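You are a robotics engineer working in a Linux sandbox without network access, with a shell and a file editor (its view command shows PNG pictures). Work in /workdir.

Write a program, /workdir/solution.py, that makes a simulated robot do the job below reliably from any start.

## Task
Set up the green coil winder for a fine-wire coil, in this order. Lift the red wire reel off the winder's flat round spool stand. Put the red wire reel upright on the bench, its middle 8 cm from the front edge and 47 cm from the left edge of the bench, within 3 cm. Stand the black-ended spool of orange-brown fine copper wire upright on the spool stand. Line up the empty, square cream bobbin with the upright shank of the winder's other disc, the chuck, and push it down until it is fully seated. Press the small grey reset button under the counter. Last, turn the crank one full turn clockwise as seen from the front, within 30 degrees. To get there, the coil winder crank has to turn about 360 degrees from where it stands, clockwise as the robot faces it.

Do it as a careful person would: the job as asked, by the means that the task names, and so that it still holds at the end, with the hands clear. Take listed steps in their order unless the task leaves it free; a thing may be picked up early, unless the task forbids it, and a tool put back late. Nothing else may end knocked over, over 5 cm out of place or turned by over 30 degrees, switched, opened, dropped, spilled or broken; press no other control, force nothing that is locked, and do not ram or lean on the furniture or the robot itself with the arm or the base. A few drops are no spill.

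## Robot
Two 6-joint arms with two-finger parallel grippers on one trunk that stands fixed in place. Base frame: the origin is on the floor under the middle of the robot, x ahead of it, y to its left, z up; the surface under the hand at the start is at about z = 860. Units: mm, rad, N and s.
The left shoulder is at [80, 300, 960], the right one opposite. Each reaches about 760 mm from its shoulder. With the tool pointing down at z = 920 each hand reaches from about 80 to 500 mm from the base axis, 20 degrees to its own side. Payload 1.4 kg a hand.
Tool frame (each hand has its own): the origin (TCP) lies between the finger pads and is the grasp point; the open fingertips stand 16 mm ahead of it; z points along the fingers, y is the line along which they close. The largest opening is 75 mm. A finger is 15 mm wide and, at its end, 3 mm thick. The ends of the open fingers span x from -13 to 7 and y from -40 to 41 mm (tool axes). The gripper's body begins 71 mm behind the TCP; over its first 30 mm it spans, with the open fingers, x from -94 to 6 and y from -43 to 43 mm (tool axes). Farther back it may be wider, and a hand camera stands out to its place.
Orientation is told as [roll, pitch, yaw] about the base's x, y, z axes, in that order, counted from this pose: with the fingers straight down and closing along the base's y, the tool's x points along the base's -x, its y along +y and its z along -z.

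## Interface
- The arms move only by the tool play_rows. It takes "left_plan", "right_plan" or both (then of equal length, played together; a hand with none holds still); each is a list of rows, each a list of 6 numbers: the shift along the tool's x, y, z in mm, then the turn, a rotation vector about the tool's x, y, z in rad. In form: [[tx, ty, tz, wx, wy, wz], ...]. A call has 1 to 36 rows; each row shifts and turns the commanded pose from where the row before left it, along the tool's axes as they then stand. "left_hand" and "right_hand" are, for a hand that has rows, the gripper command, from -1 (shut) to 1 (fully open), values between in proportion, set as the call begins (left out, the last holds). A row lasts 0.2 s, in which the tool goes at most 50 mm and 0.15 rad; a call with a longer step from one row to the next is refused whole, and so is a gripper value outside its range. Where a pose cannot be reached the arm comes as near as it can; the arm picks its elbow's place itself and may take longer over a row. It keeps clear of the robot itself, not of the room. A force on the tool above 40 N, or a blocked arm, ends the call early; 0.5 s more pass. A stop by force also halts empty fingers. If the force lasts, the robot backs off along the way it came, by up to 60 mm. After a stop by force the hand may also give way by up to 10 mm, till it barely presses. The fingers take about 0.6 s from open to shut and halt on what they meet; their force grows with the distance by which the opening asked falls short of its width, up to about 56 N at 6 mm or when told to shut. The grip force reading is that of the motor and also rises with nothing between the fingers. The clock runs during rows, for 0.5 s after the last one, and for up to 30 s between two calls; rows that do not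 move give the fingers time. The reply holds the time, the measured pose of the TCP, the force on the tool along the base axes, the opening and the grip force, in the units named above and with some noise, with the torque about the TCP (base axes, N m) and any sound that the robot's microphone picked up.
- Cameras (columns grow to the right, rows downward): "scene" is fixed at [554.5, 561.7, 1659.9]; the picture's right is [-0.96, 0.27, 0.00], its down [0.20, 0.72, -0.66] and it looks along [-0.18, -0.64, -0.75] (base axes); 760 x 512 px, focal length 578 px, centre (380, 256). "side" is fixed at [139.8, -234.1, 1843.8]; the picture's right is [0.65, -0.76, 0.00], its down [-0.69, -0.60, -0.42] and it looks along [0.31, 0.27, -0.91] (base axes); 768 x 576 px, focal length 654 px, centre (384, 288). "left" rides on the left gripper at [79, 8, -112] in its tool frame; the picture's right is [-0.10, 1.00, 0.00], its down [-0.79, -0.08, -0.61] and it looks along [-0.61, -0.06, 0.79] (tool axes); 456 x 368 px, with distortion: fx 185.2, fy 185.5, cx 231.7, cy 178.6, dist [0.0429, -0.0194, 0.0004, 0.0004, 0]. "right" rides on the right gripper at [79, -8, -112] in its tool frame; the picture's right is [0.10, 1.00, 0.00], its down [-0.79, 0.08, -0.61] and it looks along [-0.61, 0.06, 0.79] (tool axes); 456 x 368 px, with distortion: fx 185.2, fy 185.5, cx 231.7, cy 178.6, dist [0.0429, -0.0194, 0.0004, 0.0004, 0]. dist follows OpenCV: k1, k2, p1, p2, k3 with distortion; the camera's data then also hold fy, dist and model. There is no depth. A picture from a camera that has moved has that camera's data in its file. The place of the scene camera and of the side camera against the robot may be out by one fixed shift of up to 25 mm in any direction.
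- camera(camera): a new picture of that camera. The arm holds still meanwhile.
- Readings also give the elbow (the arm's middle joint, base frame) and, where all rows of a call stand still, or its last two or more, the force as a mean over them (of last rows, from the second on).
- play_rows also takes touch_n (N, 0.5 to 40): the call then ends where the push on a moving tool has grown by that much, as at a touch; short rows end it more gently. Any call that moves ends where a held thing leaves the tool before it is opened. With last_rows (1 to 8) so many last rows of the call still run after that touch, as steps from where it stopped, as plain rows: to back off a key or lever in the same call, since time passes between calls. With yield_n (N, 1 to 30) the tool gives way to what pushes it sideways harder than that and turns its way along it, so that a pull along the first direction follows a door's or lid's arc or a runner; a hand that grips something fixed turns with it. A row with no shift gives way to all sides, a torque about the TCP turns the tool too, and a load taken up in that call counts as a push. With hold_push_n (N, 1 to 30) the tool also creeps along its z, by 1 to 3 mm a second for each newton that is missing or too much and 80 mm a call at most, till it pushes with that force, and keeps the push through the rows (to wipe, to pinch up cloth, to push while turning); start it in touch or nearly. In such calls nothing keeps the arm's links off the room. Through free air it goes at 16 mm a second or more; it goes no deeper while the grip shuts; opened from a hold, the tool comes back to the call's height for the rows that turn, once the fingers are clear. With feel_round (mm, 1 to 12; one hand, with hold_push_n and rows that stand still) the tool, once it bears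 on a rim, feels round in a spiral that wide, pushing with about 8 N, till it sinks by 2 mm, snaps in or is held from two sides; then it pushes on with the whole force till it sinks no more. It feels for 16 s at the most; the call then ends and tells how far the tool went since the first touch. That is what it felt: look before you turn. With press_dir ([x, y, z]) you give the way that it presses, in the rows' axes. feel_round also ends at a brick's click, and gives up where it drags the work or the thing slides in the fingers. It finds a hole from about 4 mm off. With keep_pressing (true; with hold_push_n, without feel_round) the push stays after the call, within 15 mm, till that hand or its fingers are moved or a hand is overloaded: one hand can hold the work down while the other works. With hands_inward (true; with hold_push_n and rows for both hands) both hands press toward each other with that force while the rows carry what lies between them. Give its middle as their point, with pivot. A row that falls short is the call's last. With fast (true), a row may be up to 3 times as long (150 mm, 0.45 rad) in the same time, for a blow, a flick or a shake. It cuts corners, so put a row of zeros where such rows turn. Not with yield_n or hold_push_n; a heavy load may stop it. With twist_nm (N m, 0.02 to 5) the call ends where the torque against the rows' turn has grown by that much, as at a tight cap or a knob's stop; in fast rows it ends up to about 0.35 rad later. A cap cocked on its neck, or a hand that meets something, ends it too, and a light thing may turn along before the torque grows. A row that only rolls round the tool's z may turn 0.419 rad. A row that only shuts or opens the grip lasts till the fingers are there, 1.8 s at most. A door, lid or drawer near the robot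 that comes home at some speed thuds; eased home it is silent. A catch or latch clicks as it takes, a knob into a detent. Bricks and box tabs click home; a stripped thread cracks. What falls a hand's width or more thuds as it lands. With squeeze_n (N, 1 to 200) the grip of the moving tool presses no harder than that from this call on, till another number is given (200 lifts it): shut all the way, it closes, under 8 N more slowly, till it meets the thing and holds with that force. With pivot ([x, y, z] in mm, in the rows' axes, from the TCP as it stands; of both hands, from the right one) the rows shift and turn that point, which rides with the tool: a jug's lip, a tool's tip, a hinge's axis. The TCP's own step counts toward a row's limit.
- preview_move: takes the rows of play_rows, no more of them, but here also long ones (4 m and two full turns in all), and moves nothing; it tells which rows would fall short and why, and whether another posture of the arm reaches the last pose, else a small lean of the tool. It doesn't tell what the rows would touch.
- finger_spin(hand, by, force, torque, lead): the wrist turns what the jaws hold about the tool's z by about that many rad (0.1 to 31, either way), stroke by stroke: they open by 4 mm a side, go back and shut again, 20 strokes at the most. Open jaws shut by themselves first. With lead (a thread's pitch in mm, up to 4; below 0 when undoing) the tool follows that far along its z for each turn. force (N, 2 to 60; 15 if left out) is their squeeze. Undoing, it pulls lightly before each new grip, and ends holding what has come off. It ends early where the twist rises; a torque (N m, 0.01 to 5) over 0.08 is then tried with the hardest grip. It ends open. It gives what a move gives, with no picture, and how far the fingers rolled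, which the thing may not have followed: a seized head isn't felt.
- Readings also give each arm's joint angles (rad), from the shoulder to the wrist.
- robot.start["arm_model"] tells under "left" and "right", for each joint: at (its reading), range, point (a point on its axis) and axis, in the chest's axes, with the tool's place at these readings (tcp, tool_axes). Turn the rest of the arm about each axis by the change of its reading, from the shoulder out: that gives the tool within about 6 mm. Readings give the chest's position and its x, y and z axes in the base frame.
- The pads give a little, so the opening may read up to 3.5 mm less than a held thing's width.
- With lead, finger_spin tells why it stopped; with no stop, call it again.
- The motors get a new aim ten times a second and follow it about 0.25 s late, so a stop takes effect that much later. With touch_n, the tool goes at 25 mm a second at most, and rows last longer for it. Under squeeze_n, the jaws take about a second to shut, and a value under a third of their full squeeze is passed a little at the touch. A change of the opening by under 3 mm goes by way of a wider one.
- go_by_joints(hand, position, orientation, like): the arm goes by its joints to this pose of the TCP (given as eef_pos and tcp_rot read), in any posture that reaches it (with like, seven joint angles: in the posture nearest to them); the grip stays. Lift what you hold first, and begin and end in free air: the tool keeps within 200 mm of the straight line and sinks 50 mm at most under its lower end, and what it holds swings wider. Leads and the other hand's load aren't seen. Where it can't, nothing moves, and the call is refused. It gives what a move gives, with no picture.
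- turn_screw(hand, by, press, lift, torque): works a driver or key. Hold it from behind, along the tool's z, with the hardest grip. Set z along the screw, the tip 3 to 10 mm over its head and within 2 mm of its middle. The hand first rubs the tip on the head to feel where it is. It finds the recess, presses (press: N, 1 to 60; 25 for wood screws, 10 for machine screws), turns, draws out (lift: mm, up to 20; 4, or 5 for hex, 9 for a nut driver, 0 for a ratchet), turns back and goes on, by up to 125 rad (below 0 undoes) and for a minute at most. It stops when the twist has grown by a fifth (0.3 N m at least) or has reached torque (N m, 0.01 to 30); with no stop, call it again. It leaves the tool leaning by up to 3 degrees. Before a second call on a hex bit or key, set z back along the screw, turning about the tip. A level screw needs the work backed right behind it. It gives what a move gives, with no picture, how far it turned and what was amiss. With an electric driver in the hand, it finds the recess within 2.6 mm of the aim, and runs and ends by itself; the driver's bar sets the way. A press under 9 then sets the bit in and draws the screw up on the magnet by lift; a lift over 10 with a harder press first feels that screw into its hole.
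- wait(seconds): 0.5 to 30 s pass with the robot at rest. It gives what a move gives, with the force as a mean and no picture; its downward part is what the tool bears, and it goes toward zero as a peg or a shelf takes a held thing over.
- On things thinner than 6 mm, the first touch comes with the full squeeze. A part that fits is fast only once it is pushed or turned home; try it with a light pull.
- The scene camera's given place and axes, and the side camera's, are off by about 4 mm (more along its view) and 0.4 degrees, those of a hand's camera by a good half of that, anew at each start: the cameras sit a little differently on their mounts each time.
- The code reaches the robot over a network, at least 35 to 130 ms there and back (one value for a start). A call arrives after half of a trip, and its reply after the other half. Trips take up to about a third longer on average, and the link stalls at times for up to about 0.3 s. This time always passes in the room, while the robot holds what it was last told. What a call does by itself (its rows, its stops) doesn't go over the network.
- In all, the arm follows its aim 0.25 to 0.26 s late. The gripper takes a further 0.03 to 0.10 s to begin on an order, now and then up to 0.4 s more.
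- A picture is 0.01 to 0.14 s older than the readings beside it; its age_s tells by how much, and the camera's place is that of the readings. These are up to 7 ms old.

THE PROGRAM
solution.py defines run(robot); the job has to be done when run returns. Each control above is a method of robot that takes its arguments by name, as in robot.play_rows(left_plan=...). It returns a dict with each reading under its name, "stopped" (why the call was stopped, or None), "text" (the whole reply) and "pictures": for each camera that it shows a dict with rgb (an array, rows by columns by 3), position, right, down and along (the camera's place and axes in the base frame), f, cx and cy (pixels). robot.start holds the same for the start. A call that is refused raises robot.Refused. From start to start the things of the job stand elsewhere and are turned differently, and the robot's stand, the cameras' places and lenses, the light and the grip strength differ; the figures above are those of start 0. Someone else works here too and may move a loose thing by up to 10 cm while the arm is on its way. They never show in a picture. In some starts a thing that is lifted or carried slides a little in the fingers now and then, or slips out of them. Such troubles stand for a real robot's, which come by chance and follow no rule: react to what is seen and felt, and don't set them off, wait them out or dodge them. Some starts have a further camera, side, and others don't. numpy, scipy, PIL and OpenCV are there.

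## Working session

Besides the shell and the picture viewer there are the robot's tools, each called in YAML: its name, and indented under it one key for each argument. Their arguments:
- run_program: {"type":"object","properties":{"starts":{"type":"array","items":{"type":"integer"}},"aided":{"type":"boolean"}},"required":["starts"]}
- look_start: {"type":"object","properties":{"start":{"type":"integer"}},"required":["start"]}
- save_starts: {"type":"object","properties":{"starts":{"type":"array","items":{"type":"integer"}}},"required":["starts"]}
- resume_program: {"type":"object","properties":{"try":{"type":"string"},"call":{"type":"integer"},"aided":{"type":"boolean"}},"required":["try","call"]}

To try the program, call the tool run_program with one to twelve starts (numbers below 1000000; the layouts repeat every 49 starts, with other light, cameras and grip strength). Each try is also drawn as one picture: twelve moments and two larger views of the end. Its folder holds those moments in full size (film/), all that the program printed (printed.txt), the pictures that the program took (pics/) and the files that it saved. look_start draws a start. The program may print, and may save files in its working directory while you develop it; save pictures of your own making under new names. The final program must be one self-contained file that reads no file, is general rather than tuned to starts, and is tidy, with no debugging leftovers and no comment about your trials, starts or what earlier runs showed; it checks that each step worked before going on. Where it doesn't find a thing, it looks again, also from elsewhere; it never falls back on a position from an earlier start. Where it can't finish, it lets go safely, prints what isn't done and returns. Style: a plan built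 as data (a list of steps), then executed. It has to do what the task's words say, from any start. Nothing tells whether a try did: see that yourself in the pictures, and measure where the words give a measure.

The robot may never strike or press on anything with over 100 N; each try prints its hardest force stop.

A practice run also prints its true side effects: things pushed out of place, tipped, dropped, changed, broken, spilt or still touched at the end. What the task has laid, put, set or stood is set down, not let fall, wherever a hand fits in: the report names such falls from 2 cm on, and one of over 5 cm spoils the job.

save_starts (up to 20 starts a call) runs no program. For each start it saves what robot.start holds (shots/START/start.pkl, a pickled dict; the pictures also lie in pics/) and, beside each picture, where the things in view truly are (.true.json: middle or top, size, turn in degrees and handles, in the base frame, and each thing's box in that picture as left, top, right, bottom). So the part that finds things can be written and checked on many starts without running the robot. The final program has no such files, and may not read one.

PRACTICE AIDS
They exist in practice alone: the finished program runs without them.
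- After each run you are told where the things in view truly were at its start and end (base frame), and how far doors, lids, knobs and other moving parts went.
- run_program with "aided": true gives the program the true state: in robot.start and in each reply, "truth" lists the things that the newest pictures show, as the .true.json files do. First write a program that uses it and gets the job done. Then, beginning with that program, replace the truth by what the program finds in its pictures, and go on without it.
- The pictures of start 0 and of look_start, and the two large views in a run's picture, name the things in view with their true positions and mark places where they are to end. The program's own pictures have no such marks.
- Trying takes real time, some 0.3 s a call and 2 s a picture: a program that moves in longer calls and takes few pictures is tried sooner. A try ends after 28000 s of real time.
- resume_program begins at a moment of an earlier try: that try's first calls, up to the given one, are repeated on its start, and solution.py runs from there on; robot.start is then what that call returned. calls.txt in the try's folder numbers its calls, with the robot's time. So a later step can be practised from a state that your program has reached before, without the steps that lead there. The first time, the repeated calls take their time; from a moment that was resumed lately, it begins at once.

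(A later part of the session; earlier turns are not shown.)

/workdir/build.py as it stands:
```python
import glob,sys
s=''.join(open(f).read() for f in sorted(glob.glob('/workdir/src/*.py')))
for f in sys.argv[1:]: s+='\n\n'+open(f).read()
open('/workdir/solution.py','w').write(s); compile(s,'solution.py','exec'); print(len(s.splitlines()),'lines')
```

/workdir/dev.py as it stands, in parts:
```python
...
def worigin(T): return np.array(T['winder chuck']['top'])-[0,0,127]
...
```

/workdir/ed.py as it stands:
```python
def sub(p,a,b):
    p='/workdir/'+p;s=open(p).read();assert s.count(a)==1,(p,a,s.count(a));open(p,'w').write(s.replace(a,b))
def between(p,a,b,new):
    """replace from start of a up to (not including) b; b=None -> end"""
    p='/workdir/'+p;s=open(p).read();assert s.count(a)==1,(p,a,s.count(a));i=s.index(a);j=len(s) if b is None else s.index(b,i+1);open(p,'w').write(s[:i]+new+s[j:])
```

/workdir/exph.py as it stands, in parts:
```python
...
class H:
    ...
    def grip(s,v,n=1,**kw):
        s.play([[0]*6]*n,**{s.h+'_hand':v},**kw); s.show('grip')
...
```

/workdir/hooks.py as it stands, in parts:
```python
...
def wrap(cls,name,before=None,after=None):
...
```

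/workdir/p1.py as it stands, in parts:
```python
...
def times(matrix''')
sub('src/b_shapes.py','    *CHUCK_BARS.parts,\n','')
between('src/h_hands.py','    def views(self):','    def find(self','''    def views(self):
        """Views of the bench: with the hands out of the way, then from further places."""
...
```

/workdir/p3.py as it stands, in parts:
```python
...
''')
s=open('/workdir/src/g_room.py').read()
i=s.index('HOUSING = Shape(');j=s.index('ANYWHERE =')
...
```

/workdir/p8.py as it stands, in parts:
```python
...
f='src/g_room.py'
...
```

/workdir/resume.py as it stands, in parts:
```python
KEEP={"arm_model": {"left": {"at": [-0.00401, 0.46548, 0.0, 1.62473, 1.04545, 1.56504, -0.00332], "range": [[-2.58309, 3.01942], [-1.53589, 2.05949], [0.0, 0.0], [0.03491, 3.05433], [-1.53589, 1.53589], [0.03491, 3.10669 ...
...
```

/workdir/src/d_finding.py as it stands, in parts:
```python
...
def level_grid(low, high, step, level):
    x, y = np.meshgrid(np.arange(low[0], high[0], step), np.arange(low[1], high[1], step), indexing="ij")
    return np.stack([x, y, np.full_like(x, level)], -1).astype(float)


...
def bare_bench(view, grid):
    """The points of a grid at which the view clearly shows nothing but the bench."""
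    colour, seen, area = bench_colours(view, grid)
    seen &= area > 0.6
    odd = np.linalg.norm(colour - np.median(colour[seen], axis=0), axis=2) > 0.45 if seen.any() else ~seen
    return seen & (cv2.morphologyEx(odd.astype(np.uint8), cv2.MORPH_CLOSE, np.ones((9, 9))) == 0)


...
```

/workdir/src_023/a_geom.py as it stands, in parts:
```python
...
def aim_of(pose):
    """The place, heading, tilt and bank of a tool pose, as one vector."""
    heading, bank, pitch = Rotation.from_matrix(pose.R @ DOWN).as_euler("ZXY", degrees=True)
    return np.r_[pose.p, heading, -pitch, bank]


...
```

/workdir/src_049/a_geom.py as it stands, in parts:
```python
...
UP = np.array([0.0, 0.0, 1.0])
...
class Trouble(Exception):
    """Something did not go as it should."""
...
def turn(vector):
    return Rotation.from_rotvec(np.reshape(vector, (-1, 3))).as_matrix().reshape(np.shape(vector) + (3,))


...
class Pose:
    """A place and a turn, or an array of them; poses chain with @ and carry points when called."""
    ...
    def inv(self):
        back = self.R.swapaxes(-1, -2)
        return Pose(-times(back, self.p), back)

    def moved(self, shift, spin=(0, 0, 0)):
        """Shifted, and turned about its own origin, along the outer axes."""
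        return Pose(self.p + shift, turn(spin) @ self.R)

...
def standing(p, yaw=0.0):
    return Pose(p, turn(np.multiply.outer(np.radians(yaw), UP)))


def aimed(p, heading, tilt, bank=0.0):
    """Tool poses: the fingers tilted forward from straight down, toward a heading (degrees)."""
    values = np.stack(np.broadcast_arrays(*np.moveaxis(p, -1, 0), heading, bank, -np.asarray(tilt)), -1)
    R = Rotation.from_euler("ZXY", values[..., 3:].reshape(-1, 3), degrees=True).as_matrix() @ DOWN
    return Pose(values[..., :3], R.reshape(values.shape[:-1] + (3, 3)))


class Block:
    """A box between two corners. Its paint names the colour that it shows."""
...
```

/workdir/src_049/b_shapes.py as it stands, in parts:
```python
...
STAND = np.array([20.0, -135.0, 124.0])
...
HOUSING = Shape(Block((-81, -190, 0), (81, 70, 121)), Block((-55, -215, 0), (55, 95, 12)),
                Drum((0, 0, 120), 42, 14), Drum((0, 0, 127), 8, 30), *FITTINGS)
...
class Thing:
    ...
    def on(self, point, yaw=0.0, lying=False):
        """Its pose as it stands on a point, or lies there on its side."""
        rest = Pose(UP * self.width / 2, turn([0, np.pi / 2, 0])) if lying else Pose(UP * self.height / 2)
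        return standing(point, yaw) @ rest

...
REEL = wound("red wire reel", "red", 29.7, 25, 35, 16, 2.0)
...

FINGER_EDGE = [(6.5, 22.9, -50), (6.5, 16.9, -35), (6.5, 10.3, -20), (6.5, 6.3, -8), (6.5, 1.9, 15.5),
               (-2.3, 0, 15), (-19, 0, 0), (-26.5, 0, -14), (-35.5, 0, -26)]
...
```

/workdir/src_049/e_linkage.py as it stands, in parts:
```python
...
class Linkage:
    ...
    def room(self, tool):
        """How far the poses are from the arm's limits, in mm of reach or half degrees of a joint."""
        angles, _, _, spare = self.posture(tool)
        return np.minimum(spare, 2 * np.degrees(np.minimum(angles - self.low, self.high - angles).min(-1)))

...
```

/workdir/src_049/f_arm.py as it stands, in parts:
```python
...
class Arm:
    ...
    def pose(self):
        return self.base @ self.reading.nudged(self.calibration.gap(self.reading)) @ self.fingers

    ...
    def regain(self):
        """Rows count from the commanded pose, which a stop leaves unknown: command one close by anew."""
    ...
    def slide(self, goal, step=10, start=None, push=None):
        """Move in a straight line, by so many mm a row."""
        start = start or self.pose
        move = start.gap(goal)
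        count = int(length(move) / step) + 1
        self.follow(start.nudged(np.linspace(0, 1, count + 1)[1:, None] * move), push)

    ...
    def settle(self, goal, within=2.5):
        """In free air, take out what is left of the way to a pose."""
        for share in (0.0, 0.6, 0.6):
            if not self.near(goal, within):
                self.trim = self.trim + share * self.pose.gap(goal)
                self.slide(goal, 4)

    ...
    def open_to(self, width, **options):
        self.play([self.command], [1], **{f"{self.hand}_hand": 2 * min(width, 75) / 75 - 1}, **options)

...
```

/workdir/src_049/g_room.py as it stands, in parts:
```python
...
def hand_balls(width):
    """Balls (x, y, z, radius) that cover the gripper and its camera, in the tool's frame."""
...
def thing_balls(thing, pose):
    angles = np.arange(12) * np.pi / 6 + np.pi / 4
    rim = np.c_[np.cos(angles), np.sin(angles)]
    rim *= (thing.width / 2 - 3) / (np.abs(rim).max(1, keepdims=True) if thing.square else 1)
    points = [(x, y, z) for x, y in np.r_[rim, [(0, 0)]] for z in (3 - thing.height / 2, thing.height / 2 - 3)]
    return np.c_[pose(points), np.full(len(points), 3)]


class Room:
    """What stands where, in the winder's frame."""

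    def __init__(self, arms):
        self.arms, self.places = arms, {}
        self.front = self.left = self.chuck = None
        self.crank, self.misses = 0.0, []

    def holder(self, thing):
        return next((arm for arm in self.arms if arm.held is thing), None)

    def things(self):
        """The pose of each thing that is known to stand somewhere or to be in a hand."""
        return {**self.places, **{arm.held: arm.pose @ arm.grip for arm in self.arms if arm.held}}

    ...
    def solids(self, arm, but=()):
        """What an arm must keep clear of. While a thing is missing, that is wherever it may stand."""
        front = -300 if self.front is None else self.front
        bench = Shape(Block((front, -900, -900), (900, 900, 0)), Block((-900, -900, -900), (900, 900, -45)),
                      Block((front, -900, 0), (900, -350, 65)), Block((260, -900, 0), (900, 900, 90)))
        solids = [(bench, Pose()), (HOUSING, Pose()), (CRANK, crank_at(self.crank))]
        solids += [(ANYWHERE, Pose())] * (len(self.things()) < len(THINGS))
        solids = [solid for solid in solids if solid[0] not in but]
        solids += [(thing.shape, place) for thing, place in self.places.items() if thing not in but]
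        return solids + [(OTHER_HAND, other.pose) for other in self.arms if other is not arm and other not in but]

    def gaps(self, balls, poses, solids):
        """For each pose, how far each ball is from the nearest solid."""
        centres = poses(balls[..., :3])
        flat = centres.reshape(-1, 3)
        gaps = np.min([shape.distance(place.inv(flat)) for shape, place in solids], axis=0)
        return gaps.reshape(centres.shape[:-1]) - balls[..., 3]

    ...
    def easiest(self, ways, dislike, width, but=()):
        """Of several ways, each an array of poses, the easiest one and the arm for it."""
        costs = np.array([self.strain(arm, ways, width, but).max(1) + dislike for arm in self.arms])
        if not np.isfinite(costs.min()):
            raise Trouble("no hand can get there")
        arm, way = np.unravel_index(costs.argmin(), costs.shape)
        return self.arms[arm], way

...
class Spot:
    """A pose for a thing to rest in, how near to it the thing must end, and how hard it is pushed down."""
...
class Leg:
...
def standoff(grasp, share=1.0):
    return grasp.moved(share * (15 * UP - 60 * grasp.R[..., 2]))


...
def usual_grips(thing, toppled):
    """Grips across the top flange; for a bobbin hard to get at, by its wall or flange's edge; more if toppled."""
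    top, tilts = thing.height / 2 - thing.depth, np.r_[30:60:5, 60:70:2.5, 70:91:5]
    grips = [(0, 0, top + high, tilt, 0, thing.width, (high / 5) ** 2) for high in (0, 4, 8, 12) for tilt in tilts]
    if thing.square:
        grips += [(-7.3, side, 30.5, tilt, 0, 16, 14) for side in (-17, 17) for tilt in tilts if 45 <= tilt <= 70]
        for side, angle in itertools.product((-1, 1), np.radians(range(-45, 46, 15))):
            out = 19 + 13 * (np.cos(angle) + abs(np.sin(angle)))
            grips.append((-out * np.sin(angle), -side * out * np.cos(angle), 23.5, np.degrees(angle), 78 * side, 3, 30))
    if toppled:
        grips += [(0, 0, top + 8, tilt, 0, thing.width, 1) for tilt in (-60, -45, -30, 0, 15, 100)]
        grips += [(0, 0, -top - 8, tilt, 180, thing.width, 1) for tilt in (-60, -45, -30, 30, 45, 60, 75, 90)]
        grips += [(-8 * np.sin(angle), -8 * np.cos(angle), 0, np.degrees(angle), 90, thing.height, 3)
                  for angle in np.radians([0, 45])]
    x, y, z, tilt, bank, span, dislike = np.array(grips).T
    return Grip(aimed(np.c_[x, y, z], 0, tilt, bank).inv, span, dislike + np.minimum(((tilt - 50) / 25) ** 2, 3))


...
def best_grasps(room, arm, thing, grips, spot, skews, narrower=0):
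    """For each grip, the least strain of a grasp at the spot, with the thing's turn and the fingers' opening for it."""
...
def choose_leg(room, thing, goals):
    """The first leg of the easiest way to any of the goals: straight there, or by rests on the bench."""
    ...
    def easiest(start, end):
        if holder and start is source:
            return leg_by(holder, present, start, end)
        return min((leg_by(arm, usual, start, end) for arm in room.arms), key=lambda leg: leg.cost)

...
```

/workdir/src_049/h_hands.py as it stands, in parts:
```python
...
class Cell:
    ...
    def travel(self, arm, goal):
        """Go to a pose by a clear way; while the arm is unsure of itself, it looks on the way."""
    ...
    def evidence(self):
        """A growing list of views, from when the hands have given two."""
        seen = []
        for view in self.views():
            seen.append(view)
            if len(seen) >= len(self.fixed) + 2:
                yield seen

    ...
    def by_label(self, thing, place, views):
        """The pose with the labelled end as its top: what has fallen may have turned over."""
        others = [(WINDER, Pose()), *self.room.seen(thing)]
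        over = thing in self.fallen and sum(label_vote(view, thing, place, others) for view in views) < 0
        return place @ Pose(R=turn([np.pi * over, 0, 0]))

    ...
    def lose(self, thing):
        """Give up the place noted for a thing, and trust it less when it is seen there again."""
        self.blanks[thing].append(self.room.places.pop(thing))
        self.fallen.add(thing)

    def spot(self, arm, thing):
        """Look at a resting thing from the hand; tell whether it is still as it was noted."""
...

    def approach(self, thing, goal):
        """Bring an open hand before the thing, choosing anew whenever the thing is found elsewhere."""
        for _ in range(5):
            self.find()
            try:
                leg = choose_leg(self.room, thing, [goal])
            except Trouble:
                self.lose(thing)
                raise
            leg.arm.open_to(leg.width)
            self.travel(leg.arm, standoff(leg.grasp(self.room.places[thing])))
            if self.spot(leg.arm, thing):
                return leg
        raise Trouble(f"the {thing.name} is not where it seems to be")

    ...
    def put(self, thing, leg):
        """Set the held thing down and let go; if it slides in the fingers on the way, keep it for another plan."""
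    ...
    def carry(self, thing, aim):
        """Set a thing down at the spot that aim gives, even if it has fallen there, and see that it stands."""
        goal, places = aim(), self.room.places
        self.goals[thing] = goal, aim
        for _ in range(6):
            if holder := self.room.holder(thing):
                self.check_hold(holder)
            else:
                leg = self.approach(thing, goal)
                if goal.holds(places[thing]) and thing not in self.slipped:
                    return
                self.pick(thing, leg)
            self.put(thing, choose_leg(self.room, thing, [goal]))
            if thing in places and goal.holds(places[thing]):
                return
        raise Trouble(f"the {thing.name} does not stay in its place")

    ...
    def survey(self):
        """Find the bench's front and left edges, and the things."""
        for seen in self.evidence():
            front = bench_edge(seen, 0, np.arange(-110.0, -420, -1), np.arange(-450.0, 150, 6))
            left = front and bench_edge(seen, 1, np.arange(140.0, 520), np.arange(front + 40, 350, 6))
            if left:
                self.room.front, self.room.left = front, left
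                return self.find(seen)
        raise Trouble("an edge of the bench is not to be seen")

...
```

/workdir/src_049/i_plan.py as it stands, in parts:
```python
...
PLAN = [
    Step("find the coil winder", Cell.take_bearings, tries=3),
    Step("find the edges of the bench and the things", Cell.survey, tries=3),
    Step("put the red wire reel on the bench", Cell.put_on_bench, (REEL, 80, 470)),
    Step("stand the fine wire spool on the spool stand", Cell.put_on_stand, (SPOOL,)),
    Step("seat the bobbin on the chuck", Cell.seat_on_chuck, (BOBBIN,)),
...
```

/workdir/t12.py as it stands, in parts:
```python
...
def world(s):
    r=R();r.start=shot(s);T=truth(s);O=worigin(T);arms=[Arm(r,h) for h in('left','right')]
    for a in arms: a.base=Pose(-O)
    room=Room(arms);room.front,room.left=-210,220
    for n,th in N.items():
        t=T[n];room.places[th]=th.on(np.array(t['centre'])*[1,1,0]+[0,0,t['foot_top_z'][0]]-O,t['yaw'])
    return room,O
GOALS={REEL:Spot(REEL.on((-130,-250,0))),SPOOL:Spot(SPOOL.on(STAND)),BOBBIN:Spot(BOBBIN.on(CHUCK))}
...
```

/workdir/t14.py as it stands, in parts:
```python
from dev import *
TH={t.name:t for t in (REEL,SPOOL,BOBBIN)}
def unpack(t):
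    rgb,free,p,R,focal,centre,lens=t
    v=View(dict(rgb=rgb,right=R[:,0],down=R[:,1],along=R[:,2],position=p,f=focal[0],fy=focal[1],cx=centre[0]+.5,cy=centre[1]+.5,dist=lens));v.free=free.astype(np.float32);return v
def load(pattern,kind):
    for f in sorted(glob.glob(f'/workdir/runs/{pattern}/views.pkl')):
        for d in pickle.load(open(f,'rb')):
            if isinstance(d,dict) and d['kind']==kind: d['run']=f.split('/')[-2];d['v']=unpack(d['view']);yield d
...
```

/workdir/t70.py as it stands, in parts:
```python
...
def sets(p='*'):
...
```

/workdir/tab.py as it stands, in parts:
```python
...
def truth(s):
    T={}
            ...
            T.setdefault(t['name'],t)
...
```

View /workdir/v/clut.png

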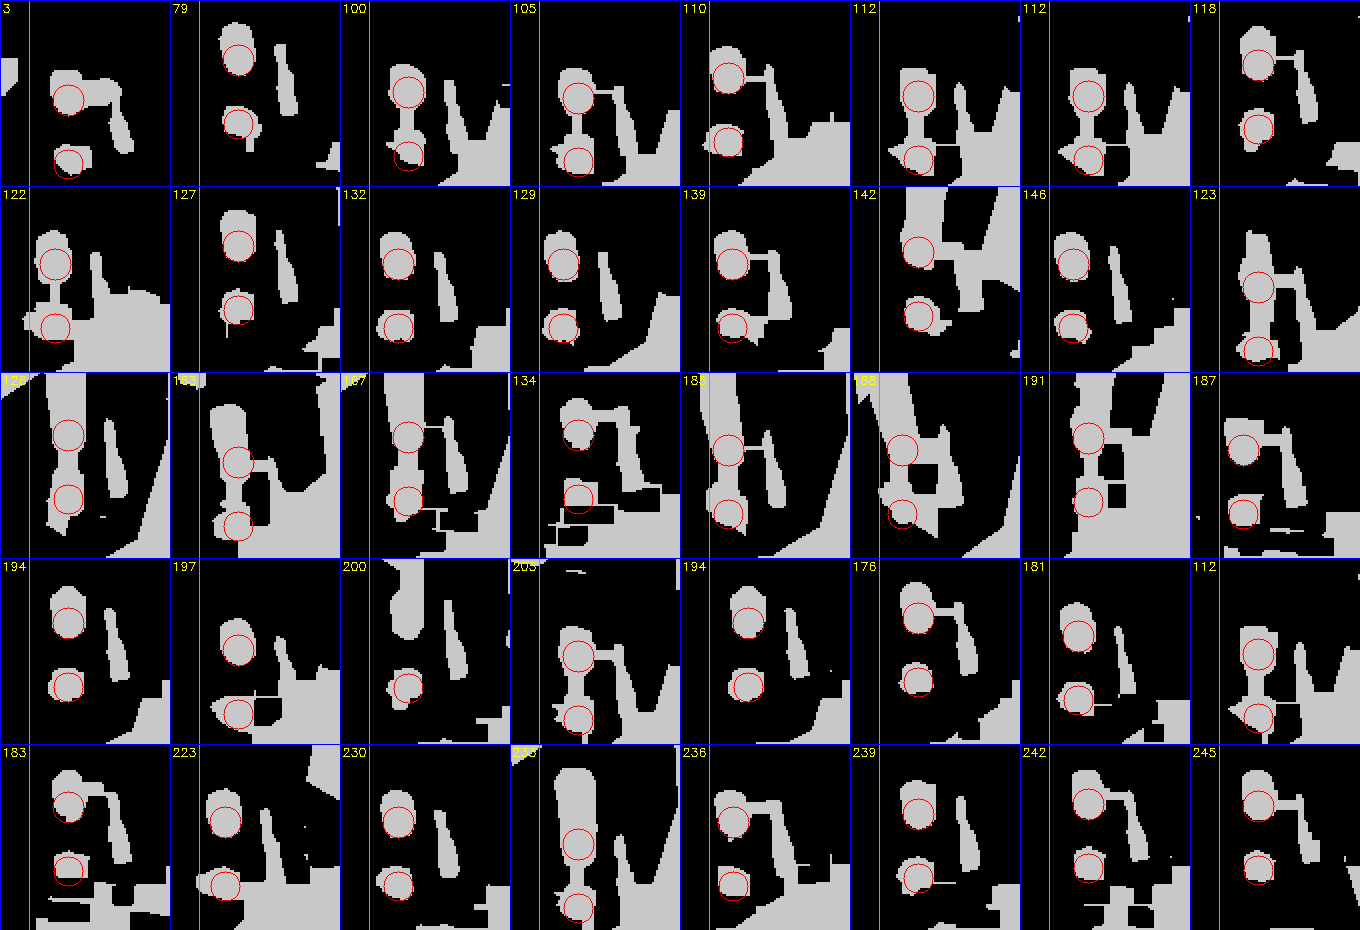

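```bash
cd /workdir && python - <<'E'
from ed import *
sub('src/g_room.py','''class Room:
    """What stands where, in the winder's frame."""
''','''class Clutter:
    """What else may stand on the bench to the right of the work: a solid on all that no view shows to be bare."""

    STEP, HEIGHT, MARGIN = 5, 60, 6

    def __init__(self, front, views=()):
        grid = level_grid((front + self.STEP, -700), (260, 200), self.STEP, 0)
        taken = (grid[..., 1] < -355) & ~np.any([bare_bench(view, grid) for view in views], axis=0)
        taken = cv2.morphologyEx(taken.astype(np.uint8), cv2.MORPH_OPEN, np.ones((3, 3)))
        self.low, self.high = grid[0, 0, :2], grid[-1, -1, :2]
        self.away = self.STEP * np.minimum(cv2.distanceTransform(1 - taken, cv2.DIST_L2, 5), 100)

    def distance(self, points):
        near = np.clip(points[:, :2], self.low, self.high)
        row, column = np.rint((near - self.low) / self.STEP).astype(int).T
        across = np.hypot(self.away[row, column], np.hypot(*(points[:, :2] - near).T))
        above = points[:, 2] - self.HEIGHT
        return np.where(across > 0, np.hypot(across, np.maximum(above, 0)), above) - self.MARGIN


class Room:
    """What stands where, in the winder's frame."""
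''')
sub('src/g_room.py',"self.crank, self.misses = 0.0, []","self.crank, self.misses, self.clutter = 0.0, [], Clutter(-300)")
sub('src/g_room.py',"Block((front, -900, 0), (900, -350, 65))","Block((front, -900, 0), (900, -700, 65))")
sub('src/g_room.py',"solids = [(bench, Pose()), (HOUSING, Pose()),","solids = [(bench, Pose()), (self.clutter, Pose()), (HOUSING, Pose()),")
sub('src/h_hands.py','''"""Find the bench's front and left edges, and the things."""''','''"""Find the bench's front and left edges, what else stands on it, and the things."""''')
sub('src/h_hands.py',"self.room.front, self.room.left = front, left","self.room.front, self.room.left, self.room.clutter = front, left, Clutter(front, seen)")
sub('src/h_hands.py','''            self.put(thing, choose_leg(self.room, thing, [goal]))
            if thing in places and goal''','''            self.put(thing, choose_leg(self.room, thing, [goal]))
            if thing in places and thing in self.fallen and not thing.square:
                places[thing] = self.by_label(thing, places[thing], next(self.evidence(), []))
            if thing in places and goal''')
E
cat > t81.py <<'E'
from t70 import *
R=[]
for r,vs in sets():
  for ns in(0,1):
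    us=[v for v in vs if not(ns and v.rgb.shape[1]==768)]
    t=time.process_time();C=Clutter(-210,us);t=time.process_time()-t
    T=truth(int(r.split('start')[1])%49);O=worigin(T);row=[]
    a=np.arange(0,6.28,.2)
    for n,rx,ry in(('new field coil',32,37),('varnish tin',40,40)):
        if n in T:
            p=np.array(T[n]['centre'])-O;row.append(C.distance(p+np.c_[rx*np.cos(a),ry*np.sin(a),0*a]).max())
        else: row.append(np.nan)
    R.append(row+[t])
R=np.array(R);print(np.nanpercentile(R,[0,50,90,99,100],axis=0))
print(Clutter(-300).distance(np.array([[0,-340,10.],[0,-400,70],[-350,-400,10],[0,-400,10]])))
E
python t81.py
```

```text
[[-50.   -36.     0.03]
 [ -1.    -1.     0.04]
 [  9.     4.     0.05]
 [ 15.97  11.98   0.06]
 [ 24.    15.     0.17]]
[ 14.   4.  49. -56.]
```

```bash
cd /workdir && python - <<'E'
from ed import *
sub('src/g_room.py',"STEP, HEIGHT, MARGIN = 5, 60, 6","STEP, HEIGHT, MARGIN = 5, 55, 10")
sub('src/g_room.py',"grid[..., 1] < -355","grid[..., 1] < -356")
sub('src/g_room.py',"grid[..., 1] < -356","grid[..., 1] <= -360")
E
cat > t82.py <<'E'
from t12 import *
from t14 import unpack
S={int(f.split('start')[1][:-4])%49:f for f in sorted(glob.glob('survey/*.pkl'))}
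def full(s):
    room,O=world(s);room.clutter=Clutter(-210,[unpack(t) for t in pickle.load(open(S[s],'rb'))]);return room,O
def drop(room,th,x,y,kind,yaw):
    lvl=121 if -80<x<80 and -190<y<70 else 0
    if np.hypot(x-20,y+135)<47: lvl=124
    P=th.on((x,y,lvl),yaw,kind=='L')
    if kind=='D': P=P@Pose(R=turn([np.pi,0,0]))
    a=np.arange(0,6.28,.2);pts=np.concatenate([np.c_[th.width/2*np.cos(a),th.width/2*np.sin(a),0*a+z] for z in(-th.height/2,0,th.height/2)])
    sol=[s for s in room.solids(None,[th,*room.arms])[1:]]
    g=min((sh.distance(pl.inv(P(pts)))+(10 if sh is room.clutter else 0)).min() for sh,pl in sol)
    return P if g>-.5 else None
if __name__=='__main__':
    rng=np.random.default_rng(int(sys.argv[1]));t0=time.time();th=REEL
    while time.time()-t0<float(sys.argv[2]):
        s=rng.choice(list(S));room,O=full(s)
        while 1:
            x,y,kind,yaw=rng.uniform(-185,40),rng.uniform(-440,-60),rng.choice(list('UUDLL')),rng.uniform(0,360)
            if P:=drop(room,th,x,y,kind,yaw): break
        room.places[th]=P;t=time.time()
        try: l=choose_leg(room,th,[GOALS[th]]);r=f'{l.arm.hand[0]} c{l.cost:.0f}'+' direct'*(l.goal is GOALS[th])
        except Trouble: r='FAIL'
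        print(s,O[:2],f'{x:.0f} {y:.0f} {P.p[2]:.0f} {kind} {yaw:.0f}',r,round(time.time()-t),flush=True)
E
export OMP_NUM_THREADS=1 OPENBLAS_NUM_THREADS=1; (python t82.py 0 300 > o0.txt & python t82.py 1 300 > o1.txt; wait); cat o0.txt o1.txt | wc -l; grep -h FAIL o0.txt o1.txt
```

```text
88
29 [590.  80.] 6 -385 30 L 328 FAIL 11
1 [590.  80.] -113 -170 18 U 183 FAIL 6
32 [590.  80.] 32 -136 154 L 293 FAIL 13
17 [590.  80.] -52 -341 30 L 302 FAIL 13
43 [590.  80.] 2 -416 30 L 59 FAIL 12
```

```bash
cd /workdir; sed -n '/^def aimed/,/^def /p' src/a_geom.py | head -14; sed -n '/^class Pose/,/^def /p' src/a_geom.py | grep -A3 "def moved"; sed -n 24,34p runs/050_start294/calls.txt | tr '\n' ';'; echo; sed -n 24,36p runs/050_start298/calls.txt| tr '\n' ';'; ls runs/050_start294/pics | head -8; ls runs/050_start298/pics | head -8; ls shots_extra | head -30 | tr '\n' ' '
cat > t83.py <<'E'
from t82 import *
th=REEL
for s,x,y,k,yaw in((32,32,-136,'L',293),(17,-52,-341,'L',302)):
    room,O=full(s);P=room.places[th]=drop(room,th,x,y,k,yaw) or th.on((x,y,124),yaw,True)
    g=usual_grips(th,True)[-2];sp=np.arange(0,360,7.5);G=Pose(P.p,P.R@standing((0,0,0),sp).R)@g.pose.inv
    for i in range(48):
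        if G.R[i,0,2]>0 and G.R[i,2,2]<0:
            print(aim_of(G[i]),[round(float(a.room(G[i]))) for a in room.arms],room.gaps(hand_balls(50.),G[i],room.solids(None,[th,*room.arms])).min().round(1))
E
python t83.py
```

```text
def aimed(p, heading, tilt, bank=0.0):
    """Tool poses: the fingers tilted forward from straight down, toward a heading (degrees)."""
    values = np.stack(np.broadcast_arrays(*np.moveaxis(p, -1, 0), heading, bank, -np.asarray(tilt)), -1)
    R = Rotation.from_euler("ZXY", values[..., 3:].reshape(-1, 3), degrees=True).as_matrix() @ DOWN
    return Pose(values[..., :3], R.reshape(values.shape[:-1] + (3, 3)))


class Block:
    """A box between two corners. Its paint names the colour that it shows."""

    def __init__(self, low, high, paint=None):
        self.mid, self.half = np.add(low, high) / 2, np.abs(np.subtract(high, low)) / 2
        self.paint = paint

    def moved(self, shift, spin=(0, 0, 0)):
        """Shifted, and turned about its own origin, along the outer axes."""
        return Pose(self.p + shift, turn(spin) @ self.R)

24 39.2 s camera;25 44.0 s play_rows;26 44.8 s go_by_joints;27 45.8 s play_rows;28 46.8 s play_rows;29 50.0 s play_rows;30 53.5 s play_rows;31 53.6 s camera;32 57.2 s camera;33 70.0 s play_rows;34 73.3 s play_rows;
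24 38.7 s play_rows;25 39.7 s play_rows;26 39.8 s camera;27 44.8 s play_rows;28 44.8 s camera;29 48.6 s play_rows;30 48.7 s camera;31 50.5 s play_rows;32 51.7 s play_rows;33 51.8 s camera;34 55.1 s play_rows;35 55.9 s go_by_joints;36 56.9 s play_rows;000_left.json
000_left.png
000_right.json
000_right.png
000_scene.json
000_scene.png
000_side.json
000_side.png
000_left.json
000_left.png
000_right.json
000_right.png
000_scene.json
000_scene.png
000_side.json
000_side.png
274 [  24.64 -139.13  153.7  -157.    -90.      0.  ] [-124, -124] -37.3
[  31.04 -136.41  161.63 -157.     -7.5     0.  ] [-157, -123] 10.2
[  30.09 -136.81  161.43 -157.    -15.      0.  ] [-139, -123] 10.7
[  29.18 -137.2   161.09 -157.    -22.5     0.  ] [-122, -123] 11.2
[  28.32 -137.56  160.63 -157.    -30.      0.  ] [-104, -123] 11.1
[  27.52 -137.9   160.05 -157.    -37.5     0.  ] [-87, -123] 10.5
[  26.79 -138.21  159.36 -157.    -45.      0.  ] [-70, -123] 10.0
[  26.16 -138.48  158.57 -157.    -52.5     0.  ] [-53, -123] 9.5
[  25.62 -138.71  157.7  -157.    -60.      0.  ] [-36, -123] -6.1
[  25.2  -138.89  156.76 -157.    -67.5     0.  ] [-31, -124] -21.5
[  24.89 -139.02  155.77 -157.    -75.      0.  ] [-53, -124] -30.8
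[  24.7  -139.1   154.74 -157.    -82.5     0.  ] [-85, -124] -33.7
[ -58.78 -345.24  153.7  -148.    -90.      0.  ] [-270, -124] -7.3
[ -52.89 -341.55  161.63 -148.     -7.5     0.  ] [-252, -61] 83.8
[ -53.76 -342.1   161.43 -148.    -15.      0.  ] [-248, -60] 83.3
[ -54.6  -342.62  161.09 -148.    -22.5     0.  ] [-243, -59] 82.8
[ -55.39 -343.12  160.63 -148.    -30.      0.  ] [-239, -59] 82.5
[ -56.13 -343.58  160.05 -148.    -37.5     0.  ] [-235, -61] 82.2
[ -56.8  -344.    159.36 -148.    -45.      0.  ] [-232, -64] 81.2
[ -57.38 -344.36  158.57 -148.    -52.5     0.  ] [-230, -70] 65.6
[ -57.88 -344.67  157.7  -148.    -60.      0.  ] [-228, -77] 49.9
[ -58.27 -344.92  156.76 -148.    -67.5     0.  ] [-228, -86] 34.5
[ -58.55 -345.09  155.77 -148.    -75.      0.  ] [-232, -98] 19.6
[ -58.73 -345.2   154.74 -148.    -82.5     0.  ] [-246, -111] 5.6
```

```bash
cd /workdir && python - <<'E'
from ed import *
sub('src/g_room.py','''        grips += [(-8 * np.sin(angle), -8 * np.cos(angle), 0, np.degrees(angle), 90, thing.height, 3)
                  for angle in np.radians([0, 45])]
''','''        grips += [(-8 * np.sin(angle), -8 * side * np.cos(angle), 0, np.degrees(angle), 90 * side, thing.height, 3)
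                  for side in (-1, 1) for angle in np.radians([0, 45])]
''')
open('/workdir/src/g_room.py','a').write('''

def choose_draw(room, thing):
    """An arm to draw a thing into the open by its top; its poses before it, on it, at the end and above that."""
    place, balls = room.places[thing], thing_balls(thing, Pose())
    way, heading, tilt = np.array(list(itertools.product(range(90, 271, 15), range(-60, 61, 20), (35, 45, 55, 65)))).T
    shifts = standing((0, 0, 0), way).R[..., 0] * 40
    solids = room.solids(None, [thing, *room.arms])[1:]
    now, early, end = (room.gaps(balls, Pose(share * shifts) @ place, solids).min(-1) for share in (0, 0.3, 1))
    dislike = -np.minimum(end, 30) / 3 + shifts[:, 0] / 20 + (heading / 40) ** 2
    dislike[(np.minimum(early, end) < np.minimum(now - 1, 5)) | (place.p[0] + shifts[:, 0] < room.front + 50)] = np.inf
    top = np.r_[place.p[:2], thing_balls(thing, place)[:, 2].max() + 3]
    on = aimed(top, heading[:, None], tilt[:, None]) @ Pose(-FINGERTIP)
    ways = on.moved(np.stack([(standoff(on).p - on.p)[:, 0], 0 * shifts, shifts, shifts + 25 * UP], 1))
    arm, k = room.easiest(ways, dislike, 0, [thing])
    return arm, ways[k]
''')
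E
sed -n '/^class Pose/,/^def standing/p' src/a_geom.py | head -40; sed -n '/^def standing/,/^def /p' src/a_geom.py
```

```text
class Pose:
    """A place and a turn, or an array of them; poses chain with @ and carry points when called."""

    def __init__(self, p=(0, 0, 0), R=np.eye(3)):
        shape = np.broadcast_shapes(np.shape(p), np.shape(R)[:-1])
        self.p, self.R = np.broadcast_to(np.asarray(p, float), shape), np.broadcast_to(R, shape + (3,))

    def __matmul__(self, other):
        return Pose(self.p + times(self.R, other.p), self.R @ other.R)

    def __call__(self, points):
        origin = self.p if self.p.ndim == 1 else self.p[..., None, :]
        return np.asarray(points, float) @ self.R.swapaxes(-1, -2) + origin

    def __getitem__(self, index):
        return Pose(self.p[index], self.R[index])

    @property
    def inv(self):
        back = self.R.swapaxes(-1, -2)
        return Pose(-times(back, self.p), back)

    def moved(self, shift, spin=(0, 0, 0)):
        """Shifted, and turned about its own origin, along the outer axes."""
        return Pose(self.p + shift, turn(spin) @ self.R)

    def nudged(self, move):
        return self.moved(move[..., :3], move[..., 3:])

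    def gap(self, other):
        """The shift and turn that lead from this pose to the other."""
        return np.concatenate([other.p - self.p, turn_of(other.R @ self.R.swapaxes(-1, -2))], -1)

    @property
    def yaw(self):
        return np.degrees(np.arctan2(self.R[1, 0] - self.R[0, 1], self.R[0, 0] + self.R[1, 1]))


def standing(p, yaw=0.0):
def standing(p, yaw=0.0):
    return Pose(p, turn(np.multiply.outer(np.radians(yaw), UP)))


def aimed(p, heading, tilt, bank=0.0):
```

```bash
cd /workdir && python - <<'E'
from ed import *
between('src/g_room.py','def choose_draw',None,'''def choose_draw(room, thing):
    """An arm to draw a thing over the bench into the open; its poses before, over and on the top, and at the end."""
    place, balls = room.places[thing], thing_balls(thing, Pose())
    way, heading, tilt = np.array(list(itertools.product(range(90, 271, 15), range(-60, 61, 20), (35, 45, 55, 65)))).T
    shifts, solids = 45 * standing((0, 0, 0), way).R[..., 0], room.solids(None, [thing, *room.arms])[1:]
    now, early, end = (room.gaps(balls, place.moved(share * shifts), solids).min(-1) for share in (0, 0.3, 1))
    free = (np.minimum(early, end) > np.minimum(now - 1, 5)) & (place.p[0] + shifts[:, 0] > room.front + 50)
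    dislike = shifts[:, 0] / 20 + (heading / 40) ** 2 - np.minimum(end, 30) / 3
    top = np.r_[place.p[:2], thing_balls(thing, place)[:, 2].max() + 3]
    on = aimed(top, heading, tilt) @ Pose(-FINGERTIP)
    ways = on[:, None].moved(np.stack(np.broadcast_arrays(standoff(on).p - on.p, 10 * UP, 0, shifts), 1))
    arm, k = room.easiest(ways, np.where(free & (top[2] < STAND[2]), dislike, np.inf), 0, [thing])
    return arm, ways[k]
''')
sub('src/b_shapes.py','FINGER_EDGE = [','FINGERTIP = np.array([7.0, 0.0, 16.0])\nFINGER_EDGE = [')
sub('src/h_hands.py','''    def approach(self, thing, goal):''','''    def draw_out(self, thing):
        """Draw a thing that no hand can grip into the open, with the shut fingertips on its top."""
        noted, (arm, way) = self.room.places[thing], choose_draw(self.room, thing)
        arm.open_to(0, squeeze_n=20)
        self.travel(arm, way[0])
        if self.spot(arm, thing):
            _, over, on, drawn = way.moved(self.room.places[thing].p - noted.p)
            arm.slide(over)
            arm.settle(over)
            arm.slide(on, 4)
            arm.slide(on, start=on, push=-4 * UP)
            arm.slide(drawn, 4, on)
            arm.slide(arm.pose.moved(20 * UP), 4, push=0 * UP)

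    def approach(self, thing, goal):''')
sub('src/h_hands.py','''            except Trouble:
                self.lose(thing)
                raise
''','''            except Trouble:
                with contextlib.suppress(Trouble):
                    self.draw_out(thing)
                self.lose(thing)
                raise
''')
sub('src/h_hands.py','''        self.blanks[thing].append(self.room.places.pop(thing))
''','''        if thing in self.room.places:
            self.blanks[thing].append(self.room.places.pop(thing))
''')
E
cat > t84.py <<'E'
from t82 import *
th=REEL
for s,x,y,k,yaw in((32,32,-136,'L',293),(17,-52,-341,'L',302),(29,6,-385,'L',328),(43,2,-416,'L',59),(1,-113,-170,'U',0),(1,-111.5,-160.5,'U',0),(3,-111.5,-160.5,'D',0),(29,-111.5,-79,'U',0),(29,-112,-332,'U',0),(29,0,-246,'U',0),(29,-70,-243,'U',0),(29,150,-300,'U',0),(29,200,-250,'U',0)):
    room,O=full(s);P=room.places[th]=drop(room,th,x,y,k,yaw) or th.on((x,y,124*(y==-136)),yaw,k=='L')
    t=time.time()
    try: l=choose_leg(room,th,[GOALS[th]]);r=f'{l.arm.hand[0]} c{l.cost:.0f} span {l.grip.span}'+' direct'*(l.goal is GOALS[th])
    except Trouble: r='FAIL'
    try: a,w=choose_draw(room,th);d=f'{a.hand} {aim_of(w[2])} by {w.p[3]-w.p[2]}'
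    except Trouble: d='nodraw'
    print(s,x,y,k,r,round(time.time()-t),d,flush=True)
E
python t84.py
```

```text
32 32 -136 L r c2 span 35.0 15 nodraw
17 -52 -341 L r c14 span 35.0 12 right [ -55.44 -341.     75.61   -0.     35.      0.  ] by [ 0. 45.  0.]
29 6 -385 L FAIL 14 right [   2.56 -385.     75.61   -0.     35.      0.  ] by [-11.65  43.47   0.  ]
43 2 -416 L FAIL 12 right [  -1.44 -416.     75.61   -0.     35.      0.  ] by [ 0. 45.  0.]
1 -113 -170 U r c19 span 59.4 direct 7 left [-119.36 -170.     51.26   -0.     45.      0.  ] by [-38.97 -22.5    0.  ]
1 -111.5 -160.5 U FAIL 7 left [-117.86 -160.5    51.26   -0.     45.      0.  ] by [-31.82 -31.82   0.  ]
3 -111.5 -160.5 D FAIL 6 left [-114.94 -160.5    52.12   -0.     35.      0.  ] by [-31.82 -31.82   0.  ]
29 -111.5 -79 U FAIL 7 left [-114.94  -79.     52.12   -0.     35.      0.  ] by [-31.82  31.82   0.  ]
29 -112 -332 U r c1 span 59.4 direct 1 right [-115.44 -332.     52.12   -0.     35.      0.  ] by [-45.   0.   0.]
29 0 -246 U r c5 span 59.4 direct 1 right [  -3.44 -246.     52.12   -0.     35.      0.  ] by [-31.82 -31.82   0.  ]
29 -70 -243 U r c1 span 59.4 direct 1 right [ -73.44 -243.     52.12   -0.     35.      0.  ] by [-45.   0.   0.]
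29 150 -300 U r c9 span 59.4 direct 7 right [ 138.46 -300.     48.11   -0.     65.      0.  ] by [-45.   0.   0.]
29 200 -250 U FAIL 8 nodraw
```

save_starts:
  starts: [294,298]

```text
shots/294: start.pkl, pics/000_scene.true.json, pics/000_right.true.json, pics/000_left.true.json, pics/000_side.true.json
shots/298: start.pkl, pics/000_scene.true.json, pics/000_right.true.json, pics/000_left.true.json, pics/000_side.true.json
```

```bash
cd /workdir && mv shots/294 shots/298 shots_extra/ && cat > mkresume.py <<'E'
import pickle,sys,json,numpy as np
s=int(sys.argv[1]);st=pickle.load(open(f'shots_extra/{s}/start.pkl','rb'))
from tab import truth
top=truth(s%49)['winder chuck']['top']
keep={k:json.loads(json.dumps(st[k],default=lambda a:np.asarray(a).tolist())) for k in('arm_model','chest position','chest axes')}
open('resume.py','w').write(f'''KEEP={keep!r}
_run2=run
wrap(Cell,'__init__',after=lambda r,c,*a:([arm.regain() for arm in c.arms],setattr(c,'level',860.0),c.fallen.add(REEL),c.slipped.add(REEL),c.arms[1].open_to(75)))
del PLAN[3:]
_cl=choose_leg;FORCE=[{int(sys.argv[2])}]
def choose_leg(room,th,goals):
    if FORCE[0]: FORCE[0]-=1;raise Trouble('forced')
    return _cl(room,th,goals)
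def run(robot):
    now=robot.wait(seconds=0.5)
    pics={{n:robot.camera(camera=n)['pictures'][n] for n in {list(st['pictures'])!r}}}
    robot.start={{**KEEP,**now,'pictures':pics,'truth':[dict(name='winder chuck',top={list(top)!r})]}}
    _run2(robot)
''')
E
python mkresume.py 274 1 && python build.py hooks.py resume.py
```

```text
1914 lines
```

resume_program:
  try: "042_start274"
  call: 31
  aided: true

```text
start 274: the program ran to its end; ended at 233 s after 99 calls; force stops 0; side effects: none; picture: runs/052_start274/film.png
truly, at the start (base frame, mm): insulated wire reel middle [622.0, -51.0, 1001.0], turned 29.0 degrees; fine copper wire spool middle [473.0, 231.0, 885.0], turned 164.0 degrees; winder spool stand top [610.0, -55.0, 984.0], turned -90.0 degrees; coil bobbin middle [677.0, 212.0, 882.0], turned -7.0 degrees; winder chuck top [590.0, 80.0, 987.0], turned -90.0 degrees; coil winder reset button middle [507.0, 85.0, 898.0], slid to -0.0 (shut 0.0, open 3.0); coil winder crank middle [475.0, -40.0, 899.0], turned to -0.0 degrees (shut 0.0, open 360.0); new field coil middle [537.0, -370.0, 876.0], turned -90.0 degrees; winding bench left drawer middle [584.0, -200.0, 743.0], slid to 0.0 (shut 0.0, open 386.0); varnish brush middle [637.0, -480.0, 867.0], turned -170.0 degrees; varnish tin middle [697.0, -370.0, 890.0], turned -90.0 degrees; coil winder spindle middle [590.0, 80.0, 986.0], turned to 0.0 degrees (shut 0.0, open 360.0)
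truly, at the end (base frame, mm): insulated wire reel middle [459.0, -170.0, 877.0], turned -40.0 degrees; winding bench top [710.0, -700.0, 860.0], turned -90.0 degrees; fine copper wire spool middle [473.0, 231.0, 885.0], turned 164.0 degrees; winder spool stand top [610.0, -55.0, 984.0], turned -90.0 degrees; coil bobbin middle [677.0, 212.0, 882.0], turned -7.0 degrees; winder chuck top [590.0, 80.0, 987.0], turned -90.0 degrees; coil winder reset button middle [507.0, 85.0, 898.0], slid to -0.0 (shut 0.0, open 3.0); coil winder crank middle [475.0, -40.0, 899.0], turned to -0.0 degrees (shut 0.0, open 360.0); new field coil middle [537.0, -370.0, 876.0], turned -90.0 degrees; coil winder spindle middle [590.0, 80.0, 986.0], turned to 0.0 degrees (shut 0.0, open 360.0); varnish brush middle [637.0, -480.0, 867.0], turned -170.0 degrees
truly, parts that move: coil winder reset button slides from 0 (shut) to 3 (open) mm: -0 at the start, -0 to -0 on the way, -0 at the end; coil winder crank turns from 0 (shut) to 360 (open) degrees: -0 at the start, -0 to -0 on the way, -0 at the end; winding bench left drawer slides from 0 (shut) to 386 (open) mm: 0 at the start, 0 to 0 on the way, 0 at the end; coil winder spindle turns from 0 (shut) to 360 (open) degrees: 0 at the start, 0 to 0 on the way, 0 at the end
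Trouble: forced.
The winder is set up.
```

```bash
cd /workdir && cp final_049.py solution.py; sed -n '/STEP put the red/,$p' runs/051_start274/log.txt | grep -v "search#\|look#" | head -32 | cut -c1-200
```

```text
sed: can't read runs/051_start274/log.txt: No such file or directory
```

```bash
cd /workdir && sed -n '/STEP put the red/,$p' runs/052_start274/log.txt | grep -v "search#\|look#" | head -22 | cut -c1-200
```

```text
STEP put the red wire reel on the bench
TROUBLE forced
  l open_to 0 t71.6 F[-0.9 -0.2  0.2] w0.0 g9.1
  l go 14 to [-225.5  -17.9  137.9  -10.6   44.    -0.2] miss [ 0.9 -0.2  0.2] [-0.2 -0.2  0. ] t75.8 F[-2.2  3.5 -1.7] w0.0 g9.2 
  l go 9 to [-168.7 -174.1  108.5   -0.    45.     0. ] miss [ 0.6 -0.8 -0.5] [-0.2  0.  -0.2] t79.4 F[-5.1  9.8 -2.9] w0.0 g9.1 
    track red wire reel sup 0.67 n 90 like 0.65 [-119.1 -175.1   18.4] yaw -176.6 lean 178.8 moved [ 0.8 -1.   1.2] TRUE mid [-119. -175.   17.] yaw 79.0 tilt 180
  l go 7 to [-125.5 -175.1   62.2   -0.    45.     0. ] miss [ 0.3 -0.  -1. ] [ 0.2  0.2 -0.2] t82.3 F[-4.3  5.  -0.7] w0.0 g8.8 
  l go 3 to [-125.5 -175.1   52.2   -0.    45.     0. ] miss [ 1.6 -2.4  1.1] [-0.2 -0.4  0. ] t83.9 F[ 1.8 -1.8  3.1] w0.0 g9.0 
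  l go 1 to [-125.5 -175.1   52.2   -0.    45.     0. ] miss [ 2.5 -2.6  0.7] [-0.7 -0.5  0. ] t85.1 F[ 3.6 -5.1  4.3] w0.0 g8.4 
  l go 12 to [-164.4 -197.6   52.2   -0.    45.     0. ] miss [-3.6  5.1 -8.3] [ 1.6  1.5 -0.2] t88.2 F[-0.8  1.5  0.9] w0.0 g8.7 
  l go 6 to [-168.1 -192.5   64.    -0.3   43.5    1.6] miss [-0.1  0.2 -0.8] [0.1 0.1 0.1] t90.2 F[ 0.7  0.  -1.9] w0.0 g9.2 
  l go 1 to [-168.2 -192.3   63.2   -0.2   43.4    1.7] miss [-0.1 -0.1  0.1] [ 0. -0. -0.] t91.2 F[ 1.3 -2.1 -0.5] w0.0 g8.5 
  l open_to 20 t92.2 F[ 2.  -1.9 -0.8] w20.0 g0.2
  l go 12 to [-209.6 -193.6  122.    -0.2   43.4    1.7] miss [ 0.9 -0.1  0.2] [-0.   0.2  0.1] t95.4 F[-0.7  1.1 -2.8] w20.0 g0.1 
  l go 23 to [-313.5  252.2  195.9  -30.1   45.     0. ] miss [-0.1 -0.2  3. ] [0.1 0.1 0. ] t101.5 F[ 2.2 -0.2  2.2] w20.0 g0.1 
seek red wire reel [-120.7 -175.5   17.2] yaw 150.1 lean 179.6 TRUE mid [-120. -176.   17.] yaw 79.0 tilt 180
LEG red wire reel right cost 3.4 hand [   0.    -0.    -9.5 -180.  -120.     0. ] grasp [-120.8 -175.5   26.7   37.5   60.2   -0.3] leave [-160.7 -231.8   29.7  120.   -30.    -7.5] to [-155.9 -240.  
  r open_to 74 t118.2 F[ 0.7 -0.3  0.4] w74.7 g0.0
  r go 9 to [-218.2 -288.9  113.5   34.7   54.7    0.2] miss [-2.1 -0.8 -1.9] [0.  0.4 0. ] t121.4 F[ 0.9 -0.9  2. ] w74.7 g0.1 
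  r go 6 to [-162.2 -207.1   71.5   37.5   60.2   -0.3] miss [ 1.7 -1.3  0.7] [ 0.  -0.2 -0.4] t124.5 F[-3.9 -1.8  1.7] w74.7 g0.0 
    track red wire reel sup 0.67 n 97 like 0.66 [-118.7 -176.3   18.6] yaw -51.8 lean 179.8 moved [ 2.  -0.8  1.4] TRUE mid [-120. -176.   17.] yaw 79.0 tilt 180
  r go 4 to [-139.5 -192.1   50.5   37.5   60.2   -0.3] miss [-0.3 -1.2 -1. ] [-0.1 -0.2 -0.2] t126.7 F[-2.5 -3.3  0.9] w74.7 g0.1 
```

```bash
cd /workdir && python - <<'E'
from ed import *
between('src/g_room.py','\n\ndef choose_draw',None,'')
sub('src/b_shapes.py','FINGERTIP = np.array([7.0, 0.0, 16.0])\n','')
between('src/h_hands.py','    def draw_out','    def approach','')
sub('src/h_hands.py','''                with contextlib.suppress(Trouble):
                    self.draw_out(thing)
''','')
sub('src/h_hands.py','''        if thing in self.room.places:
            self.blanks[thing].append(self.room.places.pop(thing))
''','''        self.blanks[thing].append(self.room.places.pop(thing))
''')
E
diff -r src_049 src | grep -c '^[<>]'; diff src_049/h_hands.py src/h_hands.py
cat > t85.py <<'E'
from t82 import *
th=REEL
def can(room,P,tp):
    room.places[th]=P;g=usual_grips(th,tp)
    for n in(0,9):
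        for a in room.arms[::-1]:
            if np.isfinite(best_grasps(room,a,th,g,Spot(P),np.zeros(1),n)[0]).any(): return '.' if n==0 else 'n'
    return 'X'
for s in eval(sys.argv[1]):
    room,O=full(s);print(s,O)
    for x in(-111,-114,-118,-124,-132): print(x,' '.join(can(room,th.on((x,y,0)),False) for y in(-157,-160,-163,-166,-170,-175)),flush=True)
E
export OMP_NUM_THREADS=1 OPENBLAS_NUM_THREADS=1; (python t85.py 29,3 > o0.txt & python t85.py 0,36 > o1.txt; wait); paste o0.txt o1.txt
```

```text
59
279a280,281
>             if thing in places and thing in self.fallen and not thing.square:
>                 places[thing] = self.by_label(thing, places[thing], next(self.evidence(), []))
309c311
<         """Find the bench's front and left edges, and the things."""
---
>         """Find the bench's front and left edges, what else stands on it, and the things."""
314c316
<                 self.room.front, self.room.left = front, left
---
>                 self.room.front, self.room.left, self.room.clutter = front, left, Clutter(front, seen)
29 [590.  80. 860.]	0 [590.  30. 860.]
-111 X X X X n .	-111 X X X X n .
-114 X X X X n .	-114 X X X X n .
-118 X X X X n .	-118 X X X X n .
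-124 X X n n n .	-124 X X n n n .
-132 . . . . . .	-132 . . . . . .
3 [740. 430. 860.]	36 [590. -20. 860.]
-111 X X X X n .	-111 X X X X n .
-114 X X X X n .	-114 X X X X n .
-118 X X X X n .	-118 X X X X n .
-124 X X n n n .	-124 X X n n n .
-132 X . . . . .	-132 . . . . . .
```

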